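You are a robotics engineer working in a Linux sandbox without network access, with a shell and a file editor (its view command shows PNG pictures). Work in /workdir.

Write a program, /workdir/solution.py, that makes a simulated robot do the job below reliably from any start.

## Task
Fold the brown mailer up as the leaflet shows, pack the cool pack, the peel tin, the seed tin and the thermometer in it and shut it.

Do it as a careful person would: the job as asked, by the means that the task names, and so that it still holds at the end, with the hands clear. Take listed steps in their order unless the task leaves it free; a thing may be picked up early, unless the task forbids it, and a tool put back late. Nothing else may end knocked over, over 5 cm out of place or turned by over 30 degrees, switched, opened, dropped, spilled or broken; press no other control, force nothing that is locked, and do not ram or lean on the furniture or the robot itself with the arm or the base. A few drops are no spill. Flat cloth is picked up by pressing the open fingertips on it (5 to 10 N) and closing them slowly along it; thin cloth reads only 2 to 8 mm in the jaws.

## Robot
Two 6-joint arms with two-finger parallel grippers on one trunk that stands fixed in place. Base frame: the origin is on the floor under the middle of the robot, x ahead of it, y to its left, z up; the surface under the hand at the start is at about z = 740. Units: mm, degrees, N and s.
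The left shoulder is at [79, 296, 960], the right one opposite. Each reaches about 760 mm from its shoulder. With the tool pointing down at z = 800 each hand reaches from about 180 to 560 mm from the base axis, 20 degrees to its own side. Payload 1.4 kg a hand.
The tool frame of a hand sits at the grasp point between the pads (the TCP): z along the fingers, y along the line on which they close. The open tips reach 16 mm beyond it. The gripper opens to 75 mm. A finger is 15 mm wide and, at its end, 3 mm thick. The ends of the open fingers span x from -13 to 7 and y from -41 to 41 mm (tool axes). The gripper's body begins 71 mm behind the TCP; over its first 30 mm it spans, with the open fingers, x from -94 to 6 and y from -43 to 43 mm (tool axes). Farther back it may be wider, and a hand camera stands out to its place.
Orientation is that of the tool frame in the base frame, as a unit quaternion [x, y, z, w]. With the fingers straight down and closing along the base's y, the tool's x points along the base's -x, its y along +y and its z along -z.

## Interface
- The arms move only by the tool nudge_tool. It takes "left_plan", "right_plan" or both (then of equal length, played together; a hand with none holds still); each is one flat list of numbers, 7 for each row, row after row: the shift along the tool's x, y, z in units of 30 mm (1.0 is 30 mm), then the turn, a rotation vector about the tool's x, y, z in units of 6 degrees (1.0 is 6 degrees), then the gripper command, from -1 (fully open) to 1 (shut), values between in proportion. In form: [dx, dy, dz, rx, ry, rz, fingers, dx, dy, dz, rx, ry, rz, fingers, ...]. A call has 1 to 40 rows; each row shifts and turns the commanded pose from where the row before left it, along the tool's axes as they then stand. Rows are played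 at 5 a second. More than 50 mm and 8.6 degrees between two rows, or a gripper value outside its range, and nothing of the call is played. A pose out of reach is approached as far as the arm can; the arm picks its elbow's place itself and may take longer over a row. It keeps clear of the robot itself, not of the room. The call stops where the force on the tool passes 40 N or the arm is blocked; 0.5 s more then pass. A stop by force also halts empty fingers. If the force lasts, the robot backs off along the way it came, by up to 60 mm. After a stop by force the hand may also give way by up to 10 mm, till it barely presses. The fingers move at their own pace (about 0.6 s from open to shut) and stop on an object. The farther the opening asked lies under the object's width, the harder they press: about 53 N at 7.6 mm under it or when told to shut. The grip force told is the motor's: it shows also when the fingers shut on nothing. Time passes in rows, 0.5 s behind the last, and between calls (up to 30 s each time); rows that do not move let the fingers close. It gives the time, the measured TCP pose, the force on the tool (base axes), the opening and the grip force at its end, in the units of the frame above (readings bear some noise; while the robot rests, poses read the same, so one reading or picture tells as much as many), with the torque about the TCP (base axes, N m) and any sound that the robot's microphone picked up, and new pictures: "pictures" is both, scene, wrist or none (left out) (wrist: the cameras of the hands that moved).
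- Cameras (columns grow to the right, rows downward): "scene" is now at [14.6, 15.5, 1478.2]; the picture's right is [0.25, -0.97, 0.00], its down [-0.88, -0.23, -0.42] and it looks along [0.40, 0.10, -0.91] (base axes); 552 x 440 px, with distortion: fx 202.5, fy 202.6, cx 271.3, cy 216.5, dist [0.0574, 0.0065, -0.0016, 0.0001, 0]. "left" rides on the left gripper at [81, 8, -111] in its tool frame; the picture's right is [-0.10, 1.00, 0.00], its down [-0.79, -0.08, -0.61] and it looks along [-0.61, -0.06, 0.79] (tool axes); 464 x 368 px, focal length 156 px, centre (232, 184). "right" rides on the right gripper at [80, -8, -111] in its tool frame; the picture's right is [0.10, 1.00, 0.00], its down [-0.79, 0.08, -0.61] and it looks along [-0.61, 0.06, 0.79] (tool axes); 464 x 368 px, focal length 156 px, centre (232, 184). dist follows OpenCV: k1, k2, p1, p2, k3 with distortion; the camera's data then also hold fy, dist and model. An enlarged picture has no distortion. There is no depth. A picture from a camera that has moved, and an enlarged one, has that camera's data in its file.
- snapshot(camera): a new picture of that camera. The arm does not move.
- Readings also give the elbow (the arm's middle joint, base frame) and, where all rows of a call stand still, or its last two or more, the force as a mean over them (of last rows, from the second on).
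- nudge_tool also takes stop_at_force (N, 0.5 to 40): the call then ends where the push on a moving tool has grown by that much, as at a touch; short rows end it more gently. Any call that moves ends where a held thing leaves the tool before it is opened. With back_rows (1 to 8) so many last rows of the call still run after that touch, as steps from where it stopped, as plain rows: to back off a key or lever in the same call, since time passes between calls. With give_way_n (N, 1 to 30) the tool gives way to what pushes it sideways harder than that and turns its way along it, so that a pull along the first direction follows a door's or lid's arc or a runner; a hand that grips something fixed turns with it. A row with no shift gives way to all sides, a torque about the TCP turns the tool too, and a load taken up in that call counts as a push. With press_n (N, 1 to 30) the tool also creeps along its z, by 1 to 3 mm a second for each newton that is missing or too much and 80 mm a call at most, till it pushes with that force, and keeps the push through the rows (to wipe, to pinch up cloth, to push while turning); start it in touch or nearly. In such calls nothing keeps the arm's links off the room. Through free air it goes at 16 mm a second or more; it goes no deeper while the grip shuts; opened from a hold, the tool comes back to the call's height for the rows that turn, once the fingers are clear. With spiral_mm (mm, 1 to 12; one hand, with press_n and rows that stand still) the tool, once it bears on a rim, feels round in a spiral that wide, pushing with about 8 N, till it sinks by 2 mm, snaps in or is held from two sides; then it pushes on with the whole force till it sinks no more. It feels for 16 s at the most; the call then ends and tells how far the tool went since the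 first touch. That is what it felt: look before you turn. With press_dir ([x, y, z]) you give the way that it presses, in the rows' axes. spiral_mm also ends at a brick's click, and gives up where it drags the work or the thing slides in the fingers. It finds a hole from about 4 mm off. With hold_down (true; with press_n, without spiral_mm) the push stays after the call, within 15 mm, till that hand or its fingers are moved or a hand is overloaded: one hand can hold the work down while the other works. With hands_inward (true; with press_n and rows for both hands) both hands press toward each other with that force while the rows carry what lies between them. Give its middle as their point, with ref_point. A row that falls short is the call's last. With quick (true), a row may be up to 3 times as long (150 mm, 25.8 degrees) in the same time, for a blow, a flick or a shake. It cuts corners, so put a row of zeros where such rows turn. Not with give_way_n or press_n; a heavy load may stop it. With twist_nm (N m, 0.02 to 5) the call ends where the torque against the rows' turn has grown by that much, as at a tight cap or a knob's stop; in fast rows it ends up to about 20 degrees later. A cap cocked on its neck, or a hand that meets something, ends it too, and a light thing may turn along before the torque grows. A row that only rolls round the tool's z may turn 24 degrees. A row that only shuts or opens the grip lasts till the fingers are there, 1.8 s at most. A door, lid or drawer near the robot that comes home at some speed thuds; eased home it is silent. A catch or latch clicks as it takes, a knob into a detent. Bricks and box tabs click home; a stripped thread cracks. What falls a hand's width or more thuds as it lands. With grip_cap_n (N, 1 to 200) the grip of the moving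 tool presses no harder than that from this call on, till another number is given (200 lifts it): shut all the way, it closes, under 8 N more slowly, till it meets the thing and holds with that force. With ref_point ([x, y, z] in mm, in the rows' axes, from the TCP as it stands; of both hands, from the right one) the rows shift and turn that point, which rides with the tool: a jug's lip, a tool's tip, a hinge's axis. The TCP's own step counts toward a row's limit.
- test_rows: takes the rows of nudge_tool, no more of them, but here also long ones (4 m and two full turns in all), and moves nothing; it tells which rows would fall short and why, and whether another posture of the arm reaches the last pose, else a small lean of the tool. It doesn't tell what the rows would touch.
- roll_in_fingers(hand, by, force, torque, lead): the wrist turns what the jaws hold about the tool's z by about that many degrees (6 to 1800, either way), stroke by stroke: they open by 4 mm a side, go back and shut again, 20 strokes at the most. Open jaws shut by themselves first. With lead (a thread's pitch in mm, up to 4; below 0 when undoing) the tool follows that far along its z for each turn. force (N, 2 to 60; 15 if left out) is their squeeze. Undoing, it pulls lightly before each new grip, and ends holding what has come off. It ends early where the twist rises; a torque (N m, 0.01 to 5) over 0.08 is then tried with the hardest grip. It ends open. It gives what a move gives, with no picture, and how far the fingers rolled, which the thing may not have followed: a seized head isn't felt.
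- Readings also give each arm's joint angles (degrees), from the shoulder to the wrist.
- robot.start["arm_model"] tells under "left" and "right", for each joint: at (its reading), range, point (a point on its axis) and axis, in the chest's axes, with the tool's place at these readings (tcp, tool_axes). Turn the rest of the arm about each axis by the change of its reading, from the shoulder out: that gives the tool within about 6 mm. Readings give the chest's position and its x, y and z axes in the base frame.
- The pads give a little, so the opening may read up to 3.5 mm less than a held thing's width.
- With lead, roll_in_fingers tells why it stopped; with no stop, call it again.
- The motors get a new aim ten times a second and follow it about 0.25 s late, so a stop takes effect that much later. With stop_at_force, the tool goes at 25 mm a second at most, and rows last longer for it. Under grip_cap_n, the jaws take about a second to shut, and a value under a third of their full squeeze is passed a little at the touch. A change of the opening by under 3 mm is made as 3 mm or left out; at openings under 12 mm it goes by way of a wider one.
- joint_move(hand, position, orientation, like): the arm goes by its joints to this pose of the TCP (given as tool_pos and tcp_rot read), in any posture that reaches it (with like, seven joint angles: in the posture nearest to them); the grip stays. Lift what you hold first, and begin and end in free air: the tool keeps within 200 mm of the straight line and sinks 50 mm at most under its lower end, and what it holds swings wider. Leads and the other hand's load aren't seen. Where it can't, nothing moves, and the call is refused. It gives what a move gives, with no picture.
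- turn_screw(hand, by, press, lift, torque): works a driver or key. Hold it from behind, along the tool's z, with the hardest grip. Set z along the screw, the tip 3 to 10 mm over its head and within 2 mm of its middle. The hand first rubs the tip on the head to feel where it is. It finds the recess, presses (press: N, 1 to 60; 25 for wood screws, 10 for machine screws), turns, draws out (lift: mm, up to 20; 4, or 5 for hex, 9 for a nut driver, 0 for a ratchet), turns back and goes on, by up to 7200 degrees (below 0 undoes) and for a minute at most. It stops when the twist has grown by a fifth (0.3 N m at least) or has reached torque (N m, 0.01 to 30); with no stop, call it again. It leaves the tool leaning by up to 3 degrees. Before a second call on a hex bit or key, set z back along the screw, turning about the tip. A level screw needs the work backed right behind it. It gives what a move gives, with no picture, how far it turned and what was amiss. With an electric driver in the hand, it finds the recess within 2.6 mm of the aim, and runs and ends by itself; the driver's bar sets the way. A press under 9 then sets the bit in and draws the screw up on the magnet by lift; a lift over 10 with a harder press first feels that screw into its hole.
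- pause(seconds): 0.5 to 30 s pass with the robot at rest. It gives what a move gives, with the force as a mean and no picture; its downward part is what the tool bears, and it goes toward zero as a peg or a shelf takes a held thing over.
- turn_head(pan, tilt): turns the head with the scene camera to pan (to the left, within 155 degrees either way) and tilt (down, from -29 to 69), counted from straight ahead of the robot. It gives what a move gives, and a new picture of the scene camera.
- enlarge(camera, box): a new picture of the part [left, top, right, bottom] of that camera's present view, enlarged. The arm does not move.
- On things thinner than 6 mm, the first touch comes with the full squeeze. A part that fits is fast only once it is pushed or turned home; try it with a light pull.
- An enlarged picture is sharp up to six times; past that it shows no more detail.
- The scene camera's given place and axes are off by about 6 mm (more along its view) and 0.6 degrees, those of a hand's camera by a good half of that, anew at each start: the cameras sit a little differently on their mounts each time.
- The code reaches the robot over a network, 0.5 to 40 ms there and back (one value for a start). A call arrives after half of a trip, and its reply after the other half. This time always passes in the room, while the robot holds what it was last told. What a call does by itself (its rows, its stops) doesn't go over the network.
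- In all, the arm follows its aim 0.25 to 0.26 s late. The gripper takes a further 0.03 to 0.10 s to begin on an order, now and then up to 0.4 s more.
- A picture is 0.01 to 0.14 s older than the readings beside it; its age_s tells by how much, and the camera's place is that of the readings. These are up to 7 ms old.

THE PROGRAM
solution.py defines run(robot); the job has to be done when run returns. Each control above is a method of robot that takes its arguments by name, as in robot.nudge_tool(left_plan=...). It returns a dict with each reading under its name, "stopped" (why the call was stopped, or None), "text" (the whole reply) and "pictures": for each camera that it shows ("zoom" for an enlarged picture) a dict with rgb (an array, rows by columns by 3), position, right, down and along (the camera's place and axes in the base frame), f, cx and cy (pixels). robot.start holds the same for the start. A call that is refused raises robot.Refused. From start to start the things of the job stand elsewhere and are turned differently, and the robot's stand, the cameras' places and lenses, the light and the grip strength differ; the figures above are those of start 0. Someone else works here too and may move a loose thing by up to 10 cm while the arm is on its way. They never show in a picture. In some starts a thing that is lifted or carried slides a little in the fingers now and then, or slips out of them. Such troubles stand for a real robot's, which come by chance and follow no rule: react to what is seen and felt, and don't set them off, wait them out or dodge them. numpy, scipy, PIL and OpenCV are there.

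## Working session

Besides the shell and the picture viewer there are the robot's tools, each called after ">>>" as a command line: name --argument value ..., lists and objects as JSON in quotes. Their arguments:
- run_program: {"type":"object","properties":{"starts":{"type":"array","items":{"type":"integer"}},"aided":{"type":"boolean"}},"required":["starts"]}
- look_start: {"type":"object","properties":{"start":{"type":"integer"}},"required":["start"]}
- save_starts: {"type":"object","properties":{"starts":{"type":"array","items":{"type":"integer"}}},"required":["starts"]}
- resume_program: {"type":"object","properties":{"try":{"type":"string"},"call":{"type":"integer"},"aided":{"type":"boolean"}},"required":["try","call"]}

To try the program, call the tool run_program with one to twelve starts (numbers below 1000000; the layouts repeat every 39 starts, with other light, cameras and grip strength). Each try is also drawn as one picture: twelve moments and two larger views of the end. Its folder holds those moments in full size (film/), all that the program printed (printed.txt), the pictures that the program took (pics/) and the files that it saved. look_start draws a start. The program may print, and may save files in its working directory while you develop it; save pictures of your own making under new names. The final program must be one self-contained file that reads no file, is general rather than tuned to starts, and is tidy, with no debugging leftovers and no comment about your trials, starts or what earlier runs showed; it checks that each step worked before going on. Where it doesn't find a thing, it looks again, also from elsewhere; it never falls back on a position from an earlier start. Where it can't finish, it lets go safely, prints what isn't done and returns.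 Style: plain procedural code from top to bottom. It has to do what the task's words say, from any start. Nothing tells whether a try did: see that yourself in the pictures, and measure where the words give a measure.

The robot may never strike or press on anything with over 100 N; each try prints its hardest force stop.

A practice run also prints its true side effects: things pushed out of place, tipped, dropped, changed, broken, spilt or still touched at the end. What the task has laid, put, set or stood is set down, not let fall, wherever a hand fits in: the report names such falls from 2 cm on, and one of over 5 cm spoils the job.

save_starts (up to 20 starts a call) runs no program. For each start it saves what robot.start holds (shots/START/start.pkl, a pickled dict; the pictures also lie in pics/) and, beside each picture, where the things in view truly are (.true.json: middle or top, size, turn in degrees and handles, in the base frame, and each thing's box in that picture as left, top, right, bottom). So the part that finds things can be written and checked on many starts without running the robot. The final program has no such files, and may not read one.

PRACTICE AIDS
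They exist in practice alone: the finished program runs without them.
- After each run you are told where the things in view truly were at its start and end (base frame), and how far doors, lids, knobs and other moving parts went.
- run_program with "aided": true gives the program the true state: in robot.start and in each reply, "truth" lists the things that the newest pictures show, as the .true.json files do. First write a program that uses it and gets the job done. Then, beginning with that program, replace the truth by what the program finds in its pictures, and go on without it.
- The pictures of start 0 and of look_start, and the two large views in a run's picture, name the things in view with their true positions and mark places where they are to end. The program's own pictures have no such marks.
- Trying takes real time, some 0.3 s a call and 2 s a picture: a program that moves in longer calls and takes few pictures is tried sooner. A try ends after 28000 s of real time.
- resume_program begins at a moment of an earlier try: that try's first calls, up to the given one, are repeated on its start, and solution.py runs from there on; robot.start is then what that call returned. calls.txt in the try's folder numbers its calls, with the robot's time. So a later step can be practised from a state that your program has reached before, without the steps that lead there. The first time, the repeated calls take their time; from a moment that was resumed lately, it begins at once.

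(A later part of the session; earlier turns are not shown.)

```bash
cd /workdir && cat src/f_things.py src/h_sides.py
```

```text
# ---------------------------------------------------------------- finding the things to be packed

THINGS = {'cool pack': (84, 50, 18), 'peel tin': (46, 46, 18), 'seed tin': (46, 46, 18), 'thermometer': (60, 32, 16)}


def outline(name, margin, z):
    """Points round a thing at a height, by so many millimetres outside it."""
    length, breadth, _ = THINGS[name]
    P = np.c_[cs(np.arange(5, 360, 10)), sn(np.arange(5, 360, 10))]
    if length > breadth:
        P /= (P ** 10).sum(1)[:, None] ** .1
    return np.c_[P * [length / 2 + margin, breadth / 2 + margin], np.full(len(P), z)]


def likeness(name, t, J, px):
    """How much each pixel looks like the thing (blue, orange, gold, or colourless print), and how unlike what is round it."""
    warm, red = t[..., 1], t[..., 1] / 2 - t[..., 2]
    if name == 'peel tin':
        xx, xy, yy = (blur(j, px) for j in J)
        crossing = np.sqrt(np.maximum(xx + yy - np.hypot(xx - yy, 2 * xy), 0))
        coloured, dark = np.clip((abs(warm) - .15) / .12, 0, 1), np.clip((-blur(t[..., 0], px) - .45) / .25, 0, 1)
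        busy = np.clip(np.sqrt(J[0] + J[2]) / .04 - .4, 0, 1.5)
        return np.tanh(crossing / .05) - 2 * coloured - 2 * dark, busy * (1 - blur(coloured, 1))
    orange = np.clip((red - .33) / .12, 0, 1)
    like = {'cool pack': np.clip((-warm - .25) / .2, 0, 1), 'thermometer': orange,
            'seed tin': np.clip((warm - .55) / .15, 0, 1) * (1 - 2 * orange)}[name]
    return like, like.clip(0)


def fit_thing(p, name, middle, reach, z=0):
    """The place (x, y, yaw) near the middle that looks most like the thing standing at that height, and its score."""
    t, (length, breadth, height) = against_table(p), THINGS[name]
    J, px = edge_tensor(t), p['f'] / norm(p['pose'][:3, 3] - [*middle, TABLE])
    like, unlike = likeness(name, t, J, 4 * px)
    inside = np.concatenate([outline(name, margin, z + height)[::step] for margin, step in ((-3, 2), (-8, 3), (-14, 4))])
    around = outline(name, 16, z + 9)[::2]

    def rough(places):
        return gathered(p, like, inside, places) - gathered(p, unlike, around, places)

    def score(places):
        top, foot = (project(p, placed(outline(name, 0, z + h), places)) for h in (height - 1, 1))
        along = np.roll(top, 1, 1) - np.roll(top, -1, 1)
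        out = along @ [[0, 1], [-1, 0]] / (norm(along, axis=2, keepdims=True) + 1e-6)
        out *= np.sign(((top - top.mean(1, keepdims=True)) * out).sum(2, keepdims=True)) * (1 + 1.5 * px)
        limb = np.where(((foot - top) * out).sum(2, keepdims=True) > 0, foot, top)
        if name == 'peel tin':
            return rough(places) + np.tanh(edge_strength(J, top, along) / .05).mean(1)
        return rough(places) + (sample(like, limb - out) - sample(unlike, limb + out)).mean(1)

    places = grid(*(np.arange(m - r, m + r + 1, 6) for m, r in zip(middle, np.broadcast_to(reach, 2))), [0])
    turns = np.arange(0, 180, 20) if length > breadth else [0]
    places = (places[np.argsort(rough(places))[-300:], None] + np.outer(turns, UP)).reshape(-1, 3)
    for step in 2.5, 1, .4:
        near = np.arange(-3, 4) * step
        places = places[score(places).argmax()] + grid(near, near, 2 * near if length > breadth else [0])
    scores = score(places)
    return places[scores.argmax()], scores.max()


def in_mailer(place):
    return (abs(xf(inv(G['B']), [*place[:2], TABLE])[:2]) < (86, 56)).all()


def rest_height(name, place):
    """How high over the table a thing stands at a place: on the mailer's floor, or on what is packed there."""
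    below = [p[3] + THINGS[other][2] for other, p in G['things'].items()
             if other in G['packed'] and other != name and norm(p[:2] - place[:2]) < 30]
    return max(below, default=CARD * in_mailer(place))


def find(name):
    """Finds a thing where it was last, or else anywhere on the table, with the hands out of the way."""
    for out in None, 480, 310, 560:
        place = G['things'].get(name)
        if out:
            go_home(out=out)
            place = fit_thing(overview(), name, (460, 0), (290, 620))[0]
        if place is not None:
            z = rest_height(name, place)
            place, score = fit_thing(zoom([*place[:2], TABLE + z], 150), name, place[:2], 50, z)
            dbg(score < 1.2 and say(name, 'score %.2f' % score))
            if score > 1:
                G['things'][name] = np.r_[place, z]
                dbg(report_item(name))
                return
    raise Unfinished(f'the {name} is not to be found')


# ---------------------------------------------------------------- moving the things

def jaws(place, toward, lean, w, lift=0):
    """The hand astride a thing that stands at a place (x, y, yaw, height), or so much higher."""
    return goal(aim(lean, toward), [*place[:2], TABLE + place[3] + 12.5 + lift], (-2, 0, 9), w=w)


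def obstacles(name):
    """Points on the raised parts of the mailer and on the other things."""
    card = xf(G['B'], card_points(G['folds'], 9))
    things = [placed(outline(other, margin, p[3] + THINGS[other][2]), p[None, :3])[0]
              for other, p in G['things'].items() if other != name for margin in (0, -10)]
    return np.concatenate([card[card[:, 2] > TABLE + 8]] + things)


def clearance(g, points):
    """How near the fingers and the gripper's body come to the points."""
    x, y, z = xf(inv(g['T']), points).T
    back, thick = (np.interp(-z, [-16, 0, 20, 33, 56], sizes) for sizes in ([6, 15, 38, 50, 92], [3, 5.5, 10, 16, 28]))
    fingers = np.max([x - 6.5, -back - x, abs(y) - g['w'] / 2 - thick, g['w'] / 2 - abs(y), z - 16], 0)
    body = np.max([x - np.where(z < -96, 97, 6.5), -94 - x, abs(y) - 50, z + 56], 0)
    return min(fingers.min(), body.min())


def choose_grip(name, target, leans):
    """The hand, the way that it points and its lean that best take a thing and set it down at the target."""
    (length, breadth, _), place, points = THINGS[name], G['things'][name], obstacles(name)
    if length > breadth:
        towards = [(place[2] + turn + off, off) for turn in (0, 180) for off in (0, -12, 12, -25, 25, -35, 35)]
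    else:
        towards = [(toward, 0) for toward in range(0, 360, 15)]
    grips = []
    for hand in SIDE:
        for lean in leans:
            there = min(room(hand, jaws(target, target[2], lean, 0, lift)['T']) for lift in (0, 80))
            for toward, off in towards:
                g = jaws(place, toward, lean, min(75, breadth + 28 + abs(off)))
                reach = min(there, room(hand, g['T']), room(hand, shift(40 * UP) @ g['T']))
                clear = min(clearance(g, points), 12) if reach > 2.5 else 0
                if clear > 0:
                    worth = min(reach, 14) + 1.5 * clear - abs(off) / 3 - abs(lean - 25) / 10 + 5 * (SIDE[hand] * place[1] > 0)
                    grips.append((worth, hand, toward, off, lean, g['w']))
    return max(grips)[1:] if grips else None


def carry_over(hand, start, end):
    """Carries a thing level and low over the table, higher only across the mailer's walls."""
    shoulder, way = np.array([60, 300 * SIDE[hand], 0]), []
    a, b = (xf(g['T'], g['point']) for g in (start, end))
    rolls = [wrapped(azimuth(-g['T'][:, 0]) - azimuth(p - shoulder)) for g, p in ((start, a), (end, b))]
    for t in np.linspace(0, 1, 13):
        p = a + t * (b - a)
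        turn = azimuth(p - shoulder) + np.interp(t, [.25, .8], rolls) - azimuth(-end['T'][:, 0])
        p[2] = TABLE + np.interp(norm(p[:2] - G['B'][:2, 3]), [170, 240], [100 if fold('front') > 30 else 48, 48])
        way.append(goal(rot(UP, turn) @ end['T'][:3, :3], p, end['point']))
    drive({hand: way}, 40, 7.5, carrying=True)


def set_down(hand, name, g):
    drive({hand: [moved(g, shift(18 * UP)), moved(g, shift(-1.5 * UP))]}, 10, settle=1, carrying=True)
    dbg(sh('down', hand))
    drive({hand: dict(g, w=THINGS[name][1] + 9)}, settle=2, grip_cap_n=200)
    drive({hand: [drawn_back(stay(hand), 10, 18), above(drawn_back(stay(hand), 25), 110)]}, 20)


def move_thing(name, target, leans):
    """Takes a thing to the target (x, y, yaw, height); tells whether there was a grip for that."""
    grip = choose_grip(name, target, leans)
    dbg(say('grip', name, grip))
    if not grip:
        return False
    (hand, toward, off, lean, w), place, breadth = grip, G['things'][name], THINGS[name][1]
    travel({hand: [above(stay(hand, w=w), 150), jaws(place, toward, lean, w, 75)]}, settle=1)
    seen, score = fit_thing(hand_view(hand), name, place[:2], 60, place[3])
    dbg(say('near', seen - place[:3], '%.2f' % score))
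    if score < .8 or norm(seen[:2] - place[:2]) > 25:
        raise Stopped('the thing is no longer there')
    place = G['things'][name] = np.r_[seen, place[3]]
    if THINGS[name][0] > breadth:
        toward += wrapped(seen[2] + off - toward, 180)
    drive({hand: [jaws(place, toward, lean, w, lift) for lift in (25, 0)]}, 15)
    drive({hand: stay(hand, w=0)}, settle=5, grip_cap_n=30)
    dbg(sh('holds', hand))
    if not breadth - 6 < width(hand) < breadth + 5:
        raise Stopped('a bad grip')
    start, end = stay(hand), jaws(target, target[2], lean, 0)
    try:
        carry_over(hand, start, end)
        call('pause', seconds=.5)
        held = xf(where(hand), start['point']) - (TABLE + 12.5) * UP
        seen, score = fit_thing(hand_view(hand), name, held[:2], 15, held[2])
        slid = (seen[:2] - held[:2]) @ [cs(target[2]), sn(target[2])] * (score > .6)
        dbg(say('in hand', seen[:2] - held[:2], '%.2f' % score, width(hand)))
        if width(hand) < breadth - 8:
            raise Stopped('the thing has slipped out')
        G['things'][name] = target
        set_down(hand, name, moved(end, shift([-slid * cs(target[2]), -slid * sn(target[2]), 0])))
    except Stopped:
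        if width(hand) > breadth - 8 and stay(hand)['w'] == 0:
            G['things'][name] = place
            carry_over(hand, stay(hand), start)
            set_down(hand, name, start)
        raise
    return True


def park(name, keep_clear):
    """Sets a thing down at its side of the table, away from the others and from the points to be kept clear."""
    s = np.sign(G['things'][name][1])
    spots = grid(np.arange(max(G['edge'] + 60, 330), 600, 15), s * np.arange(390, 501, 15))
    others = np.array([p[:2] for other, p in G['things'].items() if other != name])
    free = np.minimum(norm(spots[:, None] - others, axis=2).min(1) - 110, norm(spots[:, None] - keep_clear, axis=2).min(1) - 85)
    spots = spots[np.argsort(norm(spots - (420, 400 * s), axis=1) - 10 * free.clip(None, 5))]
    if not any(move_thing(name, np.r_[spot, toward * s, 0], range(-30, 51, 10)) for spot in spots[:24:4] for toward in (0, 60, -60)):
        raise Unfinished(f'the {name} is out of reach')


def pack(name, u, base=None):
    """Packs a thing on the floor of the mailer, or on another thing."""
    spot = G['things'][base][:2] if base else xf(G['B'], [u, 4, 0])[:2]
    if not move_thing(name, np.r_[spot, place_of(G['B'])[2] + 90, rest_height(name, spot)], range(20, 41, 5)):
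        park(name, G['B'][None, :2, 3])
# ---------------------------------------------------------------- the ears and the side walls
# From here on the front wall faces the robot; s is 1 for the right side and -1 for the left.

HAND = {1: 'right', -1: 'left'}
FRONT = np.array([0, -1, 0])


def hold_floor(s):
    """The other hand holds the mailer down for work on side s."""
    hold(HAND[-s], rot([0, 1, 0], -10 * s) @ axes([0, sn(22), -cs(22)], FRONT), (-30 * s, -12, CARD), 20)


def from_side(s, lean, yaw):
    """Fingers that point in from side s, turned by yaw toward the back."""
    return axes([-s * sn(lean) * cs(yaw), sn(lean) * sn(yaw), -cs(lean)], FRONT)


def fold_ear(s, wall):
    hand, e, W = HAND[s], PANELS[wall][2][1], frames(G['folds'])[wall]
    first, clear, yaws = (-20, 8, [8, 40]) if wall == 'back' else (-14, 18, [0, 10])

    def way(angle, r=28, force=0, z=20, off=0):
        along, away = np.array([s * cs(angle), 0, sn(angle)]), np.array([s * sn(angle), 0, -cs(angle)])
        p = xf(W, [90 * s, (56.5 + z) * e, 1.4] + r * along + (7 + off) * away)
        F = [-force * s * sn(min(angle, 90)), -force * e * cs(min(angle, 90)), 0]
        return at_mailer(from_side(s, 57, np.interp(angle, [30, 145], yaws)), [*p[:2], z], TIP, F)

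    travel({hand: way(first, 80, 0, 45, clear)})
    drive({hand: [way(first, r, 0, 20, clear) for r in (60, 40)] + [way(a, 38 - a / 9, .5 + a / 70) for a in range(0, 101, 20)]
           + [way(120, 30, 2.5), way(135, 36, 3.5), way(146, 42, 4.5)]}, 12)
    call('pause', seconds=6)
    dbg(peek('ear'))
    drive({hand: [way(125, 32), way(95), way(75, off=25, z=25), way(75, off=60, z=55)]}, 20)
    G['folds'][wall + ' ear' + END[s]] = 85


def straighten(s, wall):
    """Pushes the front or back wall upright again by its end."""
    e = PANELS[wall][2][1]

    def way(u, off, z=34, force=0):
        return at_mailer(from_side(s, 60, -8 if e > 0 else 20), [u * s, (64.5 + off) * e, z], TIP, [0, -force * e, 0])

    travel({HAND[s]: way(150, 20, 55)})
    drive({HAND[s]: [way(120, 20), way(83, 20), way(83, -3, force=2)]}, 12, settle=1)
    drive({HAND[s]: [way(83, 12), way(150, 12, 55)]}, 20)
    G['folds'][wall] = 85


def at_side(s, r, z, lean, F=(0, 0), w=0, tip=0):
    """The inner fingertip r outside the side wall's crease and z over the table; or the point so far inward of it."""
    R = rot([0, s, 0], lean) @ axes([0, sn(20), -cs(20)], FRONT)
    return at_mailer(R, [(93.2 + r) * s, -14, z], (0, -(w / 2 + tip) * s * np.sign(R[0, 1]), 16), [s * F[0], 0, F[1]], w)


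def on_inner(s, outer, top, inner, d, lean, force=0, w=0, tip=3):
    """A fingertip on the inner wall, d from its crease, when the side's three creases are folded by these angles."""
    angles = np.cumsum([outer, top, inner, -90])
    r, z = np.array([cs(angles), sn(angles)]) @ [58.1, 6.8, d, 1.4]
    return at_side(s, r, 1.4 + z, lean, (-force * cs(angles[3]), -force * sn(angles[3])), w, tip)


def crease_side(s):
    """Lifts the side by its inner wall, and then pushes close to the narrow top, which would else stay unfolded."""
    hand = HAND[s]
    travel({hand: at_side(s, 150, 50, 55)})
    drive({hand: [at_side(s, r, 11, 55, tip=3) for r in (132, 104)]}, 10)
    drive({hand: [on_inner(s, a, 0, 20 + .3 * a, 37 + a / 15, 60, 1 + a / 50) for a in (10, 25, 40, 55, 70, 50, 25)]}, 15)
    dbg(peek('rest'))
    drive({hand: [on_inner(s, a, 0, 20, 11, 60, a / 30, 25) for a in (20, 40, 60, 75, 88)]}, 12)
    dbg(peek('up'))
    drive({hand: [on_inner(s, 90, a, 25 + a / 4, 11 + a / 40, 56 - a / 2, 4 + a / 16, 25, 3 - a / 28) for a in (20, 40, 60, 80)]}, 4, 4, 2)
    dbg(sh('top', hand), peek('top'))
    drive({hand: [on_inner(s, 90, 35, 15, 13, 35, 0, 25), on_inner(s, 65, 20, 15, 13, 50, 0, 30), at_side(s, 50, 90, 55, w=70)]}, 12)
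    dbg(peek('rest'))


def roll_side(s):
    """One finger raises and backs the outer wall, the other rolls the inner wall over the ears until its tabs are home."""
    hand = HAND[s]

    def backing(outer, lean, w):
        return at_side(s, 46 * cs(outer) + 1.4 * sn(outer), 46 * sn(outer), lean, (-outer / 30, 0), w, -w)

    def rolling(angle, d, lean, force):
        return at_side(s, d * cs(angle), 61.5 + d * sn(angle), lean, (0, -force), (1 - d * cs(angle)) / cs(lean))

    travel({hand: drawn_back(backing(35, 58, 70), 40)})
    drive({hand: [backing(*a) for a in ((35, 58, 70), (55, 58, 70), (72, 55, 66), (89, 50, 60))]}, 12)
    dbg(peek('up'))
    drive({hand: [rolling(*a) for a in ((153, 43, 44, 2), (170, 40, 32, 4), (195, 41, 18, 4), (222, 44, 4, 3))]}, 6, 4)
    dbg(peek('222'))
    drive({hand: [rolling(*a) for a in ((232, 41, 0, 0), (240, 36, 0, 0))]}, 4, 4, 1)
    dbg(sh('240', hand), peek('240'))
    drive({hand: at_side(s, -8.2, 33, 0, w=9.6)}, 2, settle=3)
    dbg(sh('shut', hand), peek('shut'))
    drive({hand: at_side(s, -8.2, 24, 0, (0, -10), 9.6)}, 3, settle=1)
    dbg(sh('seat', hand), peek('seat'))
    drive({hand: at_side(s, -18, 27, 0, w=30)}, 10, settle=2)
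    drive({hand: at_side(s, -18, 85, 0, w=30)})
    G['folds'].update({'outer' + END[s]: 90, 'top' + END[s]: 85, 'inner' + END[s]: 95})


def press_home(s):
    """Presses on the top of a rolled side wall, which drives its tabs through their slots."""
    hand = HAND[s]
    travel({hand: at_side(s, -5, 85, 0)}, settle=2)
    drive({hand: [at_side(s, -5, 66, 0), at_side(s, -5, 62, 0, (0, -17))]}, 5, settle=1)
    bear(hand, 23)
    dbg(sh('press', hand), peek('press'))
    drive({hand: at_side(s, -5, 110, 0)})
```

```bash
cd /workdir && cat src/g_blank.py dev/dev.py tmp/r1.py lg.sh build.py
```

```text
# ---------------------------------------------------------------- sliding the flat blank

SPOTS = np.array([(s * u, v, CARD) for s in (1, -1) for u, v in
                  ((190, 33), (190, -33), (122, 0), (118, -85), (50, -90), (118, 85), (108, 180), (50, 170), (45, 250))])


def on_the_way(A, B, t):
    return between(A @ shift(MIDDLE), B @ shift(MIDDLE), t) @ shift(-MIDDLE)


def standing(hand, p):
    """Fingers about upright at a point of the table."""
    out = p[:2] - [60, 300 * SIDE[hand]]
    return aim(np.clip((norm(out) - 480) / 5, 0, 25), azimuth(out))


def pressing_spots(B):
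    """Two spots far apart on the blank that the hands can press, over the table, all the way to B."""
    paths = np.array([xf(on_the_way(G['B'], B, t), SPOTS) for t in (0, .5, 1)])
    ease = {h: [min(min(room(h, goal(standing(h, p), p)['T']), (p[0] - G['edge'] - 15) / 2) for p in path)
                for path in paths.transpose(1, 0, 2)] for h in SIDE}
    pairs = []
    for i, k in grid(range(len(SPOTS)), range(len(SPOTS))):
        apart, across = norm(SPOTS[i] - SPOTS[k]), (paths[:, i, 1] - paths[:, k, 1]).min()
        least = min(ease['left'][i], ease['right'][k], (across - 120) / 8)
        if apart > 255 and least > 3:
            pairs.append((min(least, 10) + apart / 15 - norm((SPOTS[i] + SPOTS[k]) / 2 - MIDDLE) / 12, i, k))
    return pairs and dict(zip(SIDE, SPOTS[list(max(pairs)[1:])]))


def slide(target):
    """Draws the blank toward the target with two fingertips, as far as one stroke goes."""
    A, turn = G['B'], wrapped(place_of(target)[2] - place_of(G['B'])[2])
    far = xf(A, MIDDLE)[0] > xf(target, MIDDLE)[0] + 50  # turned there, it might sweep what stands behind it
    for most, share in (15 if far else 58, 1), (40, 1), (25, 1), (12, 1), (12, .5), (0, .3):
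        middle = xf(A, MIDDLE) + share * 1.1 * (xf(target, MIDDLE) - xf(A, MIDDLE))
        B = pose(rot(UP, np.clip(turn + np.clip(turn, -8, 8), -most, most)) @ A[:3, :3], middle) @ shift(-MIDDLE)
        spots = pressing_spots(B)
        if spots:
            break
    else:
        raise Unfinished('the blank is out of reach')
    dbg(say('slide', place_of(B), spots))
    rise = dict.fromkeys(SIDE, 0)

    def press(hand, t, z=0, force=0, pull=0):
        p, ahead = (xf(on_the_way(A, B, k), spots[hand]) for k in (t, t + .01))
        R = standing(hand, p)
        return goal(R, p + (z + rise[hand]) * UP, lowest(R), force * (pull * (ahead - p) / (norm(ahead - p) + .05) - UP))

    travel({h: press(h, 0, 35) for h in SIDE})
    drive({h: [press(h, 0, 7), press(h, 0), press(h, 0, 0, 7)] for h in SIDE}, 10)
    for h in SIDE:
        rise[h] += bear(h, 10)
    drive({h: [press(h, t, 0, 7, 1) for t in np.linspace(0, 1, 6)] for h in SIDE}, 20)
    drive({h: [press(h, 1, 3), press(h, 1, 50)] for h in SIDE}, 15)
    G['B'] = on_the_way(A, B, .85)


def lies_at(target, mm, deg):
    return (gap(G['B'] @ shift(MIDDLE / 2), target @ shift(MIDDLE / 2)) < (mm, deg)).all()


# ---------------------------------------------------------------- the front and back walls

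def near_side():
    """The axis of the mailer that points at the robot."""
    return np.round(G['B'][:3, :3].T @ [-1, 0, 0] / 1.4)


def pinch_up(hand, flap, along, length, tilt=40, lean=0):
    """One fingertip in the crease, the other at the flap's edge; the hand tilts and takes the flap up."""
    out = np.array([*PANELS[flap][2], 0])
    crease = np.r_[PANELS[flap][1], CARD] + along * near_side()
    dip, wide = G['dips'].get(flap, -3.7), length + 13

    def way(angle, force=0, z=0, w=0, share=0):
        e = cs(angle) * out + sn(angle) * UP
        R = axes(sn(angle) * out - cs(angle) * UP, near_side()) @ rot([0, -1, 0], lean)
        point = (min(lean, 6), np.sign(R[:, 1] @ e) * (share - .5) * length, 16)
        return at_mailer(R, crease + share * length * e + z * UP, point, -force * UP, w)

    def level(force, z, w=wide):
        return way(dip, force, z - 1.4 - length / 2 * sn(dip), w, .5)

    travel({hand: level(0, 40)})
    drive({hand: [level(0, 8), level(0, 0), level(14, 0)]}, 8)
    rise = bear(hand, 21)
    drive({hand: level(14, rise, 0)}, settle=5, grip_cap_n=13)
    dbg(sh('pinch %.1f' % dip, hand))
    first, angle = width(hand), 0
    for next_angle in 7, .6 * tilt, tilt:
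        if width(hand) > length - 14:
            angle = next_angle
            drive({hand: way(angle, 16, rise)}, deg=6, grip_cap_n=13 if angle < 8 else 22)
            rise += bear(hand, 21) if angle < tilt else 0
    dbg(say('tilted', angle, width(hand)))
    if width(hand) > length - 14:
        call('pause', seconds=3)
        G['folds'][flap] = 19
    G['dips'][flap] = dip + (2 if first < length - 5 else -1.5)
    drive({hand: [way(angle / 2, 10, rise), way(angle / 2, 0, 5)]}, deg=6)
    drive({hand: way(angle / 2, 0, 8, wide)}, settle=1, grip_cap_n=200)
    drive({hand: way(angle / 2, 0, 60, wide)})


def hold(hand, R, spot, force=22, over=110):
    """Presses the mailer down with the shut fingertips, coming in so high over the spot."""
    def press(z, newtons=0):
        return at_mailer(R, spot + z * UP, lowest(R), -newtons * UP)

    travel({hand: [above(stay(hand, w=0), max(over, 150)), press(over)]})
    drive({hand: [press(40), press(10)]}, 25)
    drive({hand: [press(0), press(0, force - 6)]}, 5)
    bear(hand, force)


def let_go(hand, back=0, up=110):
    drive({hand: [drawn_back(stay(hand), 0, 4), drawn_back(stay(hand), back, up)]}, 25)


def poke(wall, r, z, lean, F=(0, 0)):
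    """Shut fingers that point in over a wall's crease, their tip r outside it and z over the table."""
    out = np.array([*PANELS[wall][2], 0])
    crease = np.r_[PANELS[wall][1], 0] - (22 if wall == 'back' else 0) * near_side()
    R = axes(-sn(lean) * out - cs(lean) * UP, near_side())
    return at_mailer(R, crease + r * out + z * UP, (0, -3 * np.sign(R[:, 1] @ out), 16), F[0] * out + F[1] * UP)


def behind(wall, angle, r, lean, force=0):
    """The fingertips on the outside of a wall that is folded by that angle."""
    return poke(wall, r * cs(angle) + 1.4 * sn(angle), 1.4 + r * sn(angle) - 1.4 * cs(angle), lean,
                (-force * sn(angle), force * cs(angle)))


def overfold(hand, wall, angles, leans, holder=None):
    """Pushes a wall far past upright and holds it there until the crease has set, so that it springs back upright."""
    def way(angle, force, r=0):
        return behind(wall, angle, r or 50 - angle / 25, np.interp(angle, angles, leans), force)

    drive({hand: [way(a, 1 + a / 25) for a in np.linspace(angles[0], 136, 9)] + [way(146, 26 if holder else 20)]}, 10)
    if holder:
        let_go(holder, 70, 20)
        drive({hand: way(150, 30)})
    call('pause', seconds=8)
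    dbg(peek('peak'))
    drive({hand: [way(*a) for a in ((135, 5, 43), (120, 3, 41), (100, 1, 39), (80, 0, 38), (70, 0, 38))]}, 15)
    drive({hand: drawn_back(stay(hand), 40, 20)})
    G['folds'].update({wall: 85, **{wall + ' ear' + end: -13 for end in END.values()}})


def raise_back(hand):
    """Gets under the raised tuck flap, lifts the lid to start the back wall's crease, and then folds that wall."""
    hold(OTHER[hand], axes([0, sn(20), -cs(20)], near_side()), (-45 * near_side()[0], -15, CARD))
    travel({hand: poke('back', 250, 50, 57)})
    if fold('back') < 28:
        r = 167.5 + 31 * cs(fold('tuck'))
        drive({hand: [poke('back', *a) for a in ((234, 10, 57), (r + 5, 10, 57), (r + 1, 27, 68))]}, 10)
        drive({hand: [behind('back', a, r + 1, 80) for a in (17, 32, 46, 60, 40, 20)]}, 20)
        drive({hand: [poke('back', r, 34, 72), poke('back', 152, 28, 72)]}, 15)  # under the lid, which by now stands by itself
        dbg(peek('under'))
        drive({hand: [behind('back', a, r, 80) for a, r in ((23, 152), (33, 150), (32, 110))]}, 20)
        drive({hand: [behind('back', a, 105 + a / 6, 80, 2) for a in (45, 60, 70, 80)]}, 20)
        dbg(peek('up'))
        drive({hand: [behind('back', a, 112, 80) for a in (60, 40)]}, 25)
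    drive({hand: poke('back', 90, 24, 68)}, 25)
    drive({hand: poke('back', 43, 22, 68)}, 12)
    overfold(hand, 'back', [35, 50, 80, 146], [68, 76, 76, 45], OTHER[hand])
    G['folds']['lid'] = -25
    drive({hand: poke('back', 200, 70, 57)})


def raise_front(hand):
    travel({hand: poke('front', 85, 50, 50)})
    hold(OTHER[hand], axes([0, sn(7), -cs(7)], near_side()) @ rot([0, -1, 0], 12), (0, 12, CARD), over=260)
    drive({hand: [poke('front', 70, 10, 50), poke('front', 46, 10, 50)]}, 10)
    overfold(hand, 'front', [20, 50, 140], [50, 60, 60])
    let_go(OTHER[hand], up=260)
    travel({OTHER[hand]: above(home(OTHER[hand], 0), 260)})


def draw_round(hand, target):
    """Takes the front wall between the fingers and draws the mailer over the table to the target."""
    A = G['B']
    R = axes(-UP, [-SIDE[hand], 0, 0]) @ rot([0, -1, 0], 18)

    def grip(t, z, w):
        return moved(goal(R, [0, -57, z], w=w), on_the_way(A, target, t))

    travel({hand: [above(stay(hand), 260), grip(0, 260, 45)]})
    drive({hand: grip(0, 85, 45)})
    drive({hand: grip(0, 25, 45)}, 20)
    drive({hand: grip(0, 25, 0)}, settle=3)
    if not 1 < width(hand) < 6:
        raise Stopped('the wall is not in the fingers')
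    drive({hand: [grip(t, 27, 0) for t in np.linspace(0, 1, 8)]}, 20, 5, settle=1)
    G['B'] = target
    drive({hand: [grip(1, 25, 0), grip(1, 25, 45)]}, settle=2)
    drive({hand: grip(1, 120, 45)})
import pickle, glob, time, sys
np.set_printoptions(precision=1, suppress=True, linewidth=170)
LOG = [0]
def dbg(*a): pass
def say(*a):
    if DRY or PEEK or a[0] in ('FAILED', 'STOPPED', 'AGAIN'): print(LOG[0] - 1, *a)
    if not DRY: print(LOG[0] - 1, *a, file=open('say.txt', 'a'))
def strip(b):
    if isinstance(b, dict): return {x: strip(y) for x, y in b.items() if x not in ('rgb', 'robot', 'arm_model') and not callable(y)}
    return b
def log(kind, r, **k):
    d = strip(r); d.update(k, kind=kind, n=LOG[0], G=strip({a: b for a, b in G.items() if a != 'reply'}))
    if not DRY:
        for c, p in r.get('pictures', {}).items(): cv2.imwrite(f'L{LOG[0]:03d}_{c}.png', p['rgb'][..., ::-1])
        pickle.dump(d, open('log.pkl', 'ab'))
    LOG[0] += 1
    if r.get('truth'): TRUTH[:] = r['truth']
    if r.get('stopped'): say('STOPPED', r['stopped'][:80])
    if r.get('heard'): say('heard', r['heard'])
DRY = False; TRUTH = []
def mark(tag):
    LOG[0] -= 1; log('mark', dict(G['reply'], pictures={}, stopped=None, heard=None, truth=None), tag=tag); say('MARK', tag, 't=%.0f' % G['reply']['time'])
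def entries(name):
    f = open(glob.glob(f'/workdir/runs/{name}*/log.pkl')[0], 'rb'); out = []
    while True:
        try: out.append(pickle.load(f))
        except EOFError: return out
def picture(name, e):
    c, p = next(iter(e['pictures'].items())); p = dict(p)
    p['rgb'] = cv2.imread(glob.glob(f"/workdir/runs/{name}*/L{e['n']:03d}_{c}.png")[0])[..., ::-1].copy(); return p
def resume(robot, name, n):
    L = [e for e in entries(name) if e['n'] <= n]
    G.update(L[-1]['G']); G['robot'] = robot
    G['reply'] = robot.start if 'left_tool_pos' in robot.start else [e for e in L if 'left_tool_pos' in e][-1]
    LOG[0] = n; log('start', G['reply'])
def true_state(truth):
    ang = {}; B = None
    for t in truth or []:
        if t['name'] == 'brown mailer': B = np.array([*t['centre'][:2], t['yaw'], t['tilt']])
        if 'now' in t and t['name'].startswith('brown'):
            w = t['name'].split()[2:]; s = ' ' + w[0] if w[0] in ('left', 'right') else ''; w = ' '.join(w[bool(s):])
            ang[{'front wall': 'front', 'back wall': 'back', 'tuck flap': 'tuck', 'outer wall': 'outer', 'inner wall': 'inner', 'wall top': 'top', 'lid wing': 'wing'}.get(w, w) + s] = t['now']
    return B, ang, {t['name']: t for t in truth or [] if 'centre' in t}
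def short(k): return ''.join(w[0] for w in k.split()[:-1]) + k.split()[-1][0].upper() if ' ' in k else k
def report(tag, names=None):
    B, ang, _ = true_state(TRUTH); b = place_of(G['B'])
    off = '' if B is None else 'err %s tilt %d' % (np.array([*(b - B[:3])[:2], wrapped(b[2] - B[2])]), B[3])
    say(tag, b.round(), off, ' '.join(f"{short(k)}:{G['folds'].get(k, 0):.0f}" + (f'/{ang[k]:.0f}' if k in ang else '') for k in PANELS
                                      if (names is None or k in names) and abs(G['folds'].get(k, 0)) + abs(ang.get(k, 0)) > 3 or abs(G['folds'].get(k, 0) - ang.get(k, G['folds'].get(k, 0))) > 8))
def report_item(name):
    t = true_state(TRUTH)[2].get(name); p = G['things'].get(name)
    say(name, p if p is None else p.round(), *([] if t is None else ['true', t['centre'], t['yaw'], t['tilt']]))
def sh(tag, hand):
    g = stay(hand); Bi = inv(G['B']); p = xf(Bi @ where(hand), g['point'])
    say(tag, hand[0], p, 'miss', p - xf(Bi @ g['T'], g['point']), 'F', Bi[:3, :3] @ G['reply'][hand + '_contact_force'], 'w', width(hand), 'ff', G['reply'][hand + '_finger_force'])
def peek(tag=''):
    if not PEEK: return
    zoom(xf(G['B'], [0, 20, 50]), 230); B, ang, _ = true_state(TRUTH)
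    say('peek', tag, B, ' '.join(f'{short(n)}:{a:.0f}' for n, a in sorted(ang.items()) if abs(a) > 1.5))
PEEK = False
SPLIT = [False]
_drive = drive
def drive(ways, *a, **k):
    if not SPLIT[0] or k.get('by_joints'): return _drive(ways, *a, **k)
    ways = {h: w if isinstance(w, list) else [w] for h, w in ways.items()}
    SPLIT[0] = False
    try:
        for i in range(max(map(len, ways.values()))):
            _drive({h: w[min(i, len(w) - 1)] for h, w in ways.items()}, *a, **k)
            zoom(xf(G['B'], [0, 60, 40]), 260); B, ang, _ = true_state(TRUTH); h = list(ways)[0]; g = stay(h); Bi = inv(G['B']); p = xf(Bi @ where(h), g['point'])
            say(h[0], p.round(), 'miss', (p - xf(Bi @ g['T'], g['point'])).round(), 'F', (Bi[:3, :3] @ G['reply'][h + '_contact_force']).round(), 'w %.0f ff %.0f' % (width(h), G['reply'][h + '_finger_force']),
                B, ' '.join(f'{short(n)}:{a:.0f}' for n, a in sorted(ang.items()) if n in WATCH))
    finally: SPLIT[0] = True
WATCH = ['back', 'lid', 'tuck']
PEEK = True
def run0(robot):
    resume(robot, '079_start22', 472 if robot.start['time'] < 1000 else 491)
    look({'lid': (-10, 91), 'tuck': (0, 100)})
    until('shutting the lid', lambda: lid_from_side() > 85, shut_lid, {'lid': (-10, 91), 'tuck': (0, 100)}, 3)
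def run(robot):
    try: run0(robot)
    except Unfinished as w: print('no', w)
# condensed log: lg.sh run from to
f=runs/$1/say.txt; [ -f $f ] || f=runs/$1/printed.txt
grep -v " near \| holds \| in hand \| down \| grip \| score \| true \[" $f | awk -v a=${2:-0} -v b=${3:-9999} '$1>=a && $1<=b' | cut -c1-190 | sed 's/ err \[[^]]*\] tilt 0//; s/  */ /g; s/array(//g; s/, 2.8\])//g; s/stopped in row//; s/; the commanded.*//; s/the held thing left the tool/left/' | cut -c1-140
import sys, glob, re
src = '\n\n'.join(open(f).read().strip('\n') + '\n' for f in sorted(glob.glob('/workdir/src/*.py')))
if sys.argv[1:] == ['final']:
    src = ''.join(l for l in src.splitlines(True) if not l.lstrip().startswith('dbg('))
    assert 'dbg' not in src
else:
    src += '\n' + open('/workdir/dev/dev.py').read() + ''.join('\n' + open(f).read() for f in sys.argv[1:])
open('/workdir/solution.py', 'w').write(src)
compile(src, 'solution.py', 'exec')
```

```bash
cd /workdir; ls runs | tail -20; cat runs/087_start22/printed.txt | cut -c1-200 | head -60; grep -n "def tucking" -A48 runs/079_start14/solution.py
```

```text
071_start24
072_start24
073_start24
074_start24
075_start24
076_start24
077_start24
078_start24
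079_start0
079_start14
079_start22
079_start5
080_start0
081_start0
082_start0
083_start22
084_start22
085_start22
086_start22
087_start22
492 look [469.   1. -94.] err [-4.7 -0.1  0.4] tilt 0 lid:90/54 tuck:84/38 tR:83/92 tL:82/92
492 MARK shutting the lid t=1034
492 TILTED left 8
494 side [469.   1. -94.] err [-4.7 -0.1  0.4] tilt 0 lid:56/54 tuck:33/38 tR:83/92 tL:82/92
502 open r [ 65.4  81.  165.7] miss [ 1.4  0.7 -4.6] F [ -0.3 -10.2   0.1] w 0.0 ff 43.5
503 peek open [474.   1. -94.   2.] back:89 front:91 iL:86 lid:-20 oL:90 tL:94 tR:92 tuck:39 wL:95 wR:98
507 look [471.   2. -93.] err [-3.4 -0.4 -0.4] tilt 0 lid:5 tuck:33/39 tR:83/92 tL:82/93 iL:94/86
507 TILTED left 8
509 side [471.   2. -93.] err [-3.4 -0.4 -0.4] tilt 0 lid:4/4 tuck:35/39 tR:83/92 tL:82/93 iL:94/86
510 AGAIN shutting the lid
513 top r [ 19.4  41.2 179. ] miss [ 1.4 -0.9 -2.3] F [ 1.4 -0.6  2.2] w 2.0 ff 57.0
515 peek tuck [474.   2. -94.   0.] back:88 front:90 feR:90 lid:-20 oL:90 tL:93 tR:92 tuck:101 wL:95 wR:98
521 look [474.   1. -94.] err [-4.4  0.2  0.3] tilt 0 tuck:53 feR:81/90 tR:83/92 tL:82/93
521 TILTED left 10
523 side [474.   1. -94.] err [-4.4  0.2  0.3] tilt 0 lid:2/2 tuck:53/52 tR:83/92 tL:82/93
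524 AGAIN shutting the lid
532 pinch r [  3.3  15.4 132.5] miss [ 3.3  6.1 -5.7] F [-1.9  9.1  1. ] w 28.0 ff 0.1
533 peek pinch [478.   1. -94.   0.] back:91 front:90 iL:86 lid:31 oL:90 tL:94 tR:92 tuck:53 wL:95 wR:98
534 alone r [  2.3  16.6 132.1] miss [ 2.3  7.3 -6.1] F [-2.8 10.1  0.8] w 28.0 ff 0.1
535 peek alone [478.   2. -94.   0.] back:91 iL:86 iR:88 lid:30 oL:90 tL:93 tR:92 tuck:53 wL:95 wR:98
536 68 r [  2.1 -35.9  64.8] miss [ 2.1 -1.5 -3.4] F [0.5 0.2 3.6] w 28.0 ff 0.0
537 peek 68 [466.   1. -96.   0.] back:91 front:90 feR:90 iR:88 lid:84 tL:93 tR:92 tuck:50 wL:95 wR:98
540 free l [-52.5 -13.4  76.8] miss [-2.5 -3.7 -7.2] F [0.5 4.2 1.1] w 0.0 ff 43.8
541 peek free [445.  -3. -97.   0.] back:91 feR:90 iL:86 lid:69 oL:90 tL:93 tR:92 tuck:48 wL:95 wR:98
544 90 l [-52.8 -18.1  57.9] miss [-2.8 -4.  -4.1] F [-5.1 -0.3 12.8] w 0.0 ff 43.2
545 peek 90 [445.  -3. -97.   0.] back:91 front:91 iL:86 lid:86 oL:90 tL:93 tR:92 tuck:42 wL:95 wR:98
548 look [441.  -3. -97.] err [-4.1 -0.5  0.3] tilt 0 lid:55 tuck:37/42 feR:81/90 tR:83/92 tL:82/93
548 TILTED left 6
550 side [441.  -3. -97.] err [-4.1 -0.5  0.3] tilt 0 lid:56/53 tuck:39/42 tR:83/92 tL:82/93
no shutting the lid
1378:def tucking(lid, tuck, force=0, off=0, slack=0):
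1379-    """The right hand astride the lid's front crease: the near fingertip on the tuck flap, the far one on the lid."""
1380-    F, lean = lid_frames(lid, tuck), lid - 27 + max(116 - tuck, 0) / 3
1381-    R = axes([0, sn(lean), -cs(lean)], [1, 0, 0]) @ rot([0, -1, 0], 38)
1382-    near, side = xf(F['tuck'], [0, 224 + np.interp(tuck, [50, 85], [39, 35]), -off]), np.sign(R[1, 1])
1383-    w = min(xf(inv(F['lid']), near)[2] / -(side * R[:, 1] @ F['lid'][:3, 2]) + slack, 66)
1384-    return at_mailer(R, near, (6, -side * w / 2, 16), -force * F['lid'][:3, 1], w)
1385-
1386-
1387-def on_lid(lid, force=0, off=0):
1388-    """The left hand's fingertips on the lid."""
1389-    F, R = lid_frames(lid)['lid'], axes([sn(35), 0, -cs(35)], FRONT)
1390-    return at_mailer(R, xf(F, [-50, 186, -off]), lowest(R), force * F[:3, 2])
1391-
1392-
1393-def shut_lid():
1394-    """One hand pinches the tuck flap in and brings it down behind the front wall, the other presses the lid home."""
1395-    lid, tuck = fold('lid'), fold('tuck')
1396-    travel({'right': [above(stay('right'), 260), drawn_back(tucking(lid, tuck, 0, 12, 35), 50)]})
1397-    drive({'right': [tucking(lid, tuck, 0, off, 35) for off in (12, 0)]}, 15)
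1398-    drive({'right': [tucking(max(a, lid + 3), *more) for a, *more in
1399-                     ((0, 70, 2, 0, 25), (12, 90, 4, 0, 14), (13, 105, 6, 0, 8), (14, 118, 7, 0, 6), (16, 122, 5, 0, -3))]}, 8, 4)
1400-    dbg(sh('pinch', 'right'), peek('pinch'))
1401-    if gap(where('right'), stay('right')['T'])[0] > 9 or G['reply']['right_finger_force'] > 16:
1402-        raise Stopped('the tuck flap has not folded')
1403-    drive({'right': [tucking(a, 122, 1 + (a < 40), 0, -3) for a in (30, 50, 60, 70) if a > lid]}, 8, 4)
1404-    dbg(sh('70', 'right'), peek('70'))
1405-    travel({'left': [above(stay('left', w=0), 170), drawn_back(on_lid(70), 60)]})
1406-    drive({'left': [on_lid(70, 0, 10), on_lid(72, 5)]}, 8, settle=1)
1407-    dbg(sh('72', 'left'), peek('72'))
1408-    drive({'right': [tucking(70, 104, 0, 2, 22), drawn_back(tucking(70, 104, 0, 6, 22), 70)]}, 8, 4)
1409-    dbg(sh('free', 'left'), peek('free'))
1410-    drive({'left': [on_lid(a, force) for a, force in ((80, 5), (90, 6), (90, 13))]}, 6)
1411-    go_home('right')
1412-    call('pause', seconds=4)
1413-    dbg(sh('90', 'left'), peek('90'))
1414-    drive({'left': [on_lid(90, 0, off) for off in (5, 70)]}, 15)
1415-    G['folds'].update(lid=90, tuck=90)
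1416-
1417-
1418-# ---------------------------------------------------------------- the job
1419-
1420-def until(what, done, act, free=None, tries=4):
1421-    """Does a step and looks at what came of it, until it is done."""
1422-    dbg(mark(what))
1423-    for _ in range(tries):
1424-        if done():
1425-            return
1426-        try:
```

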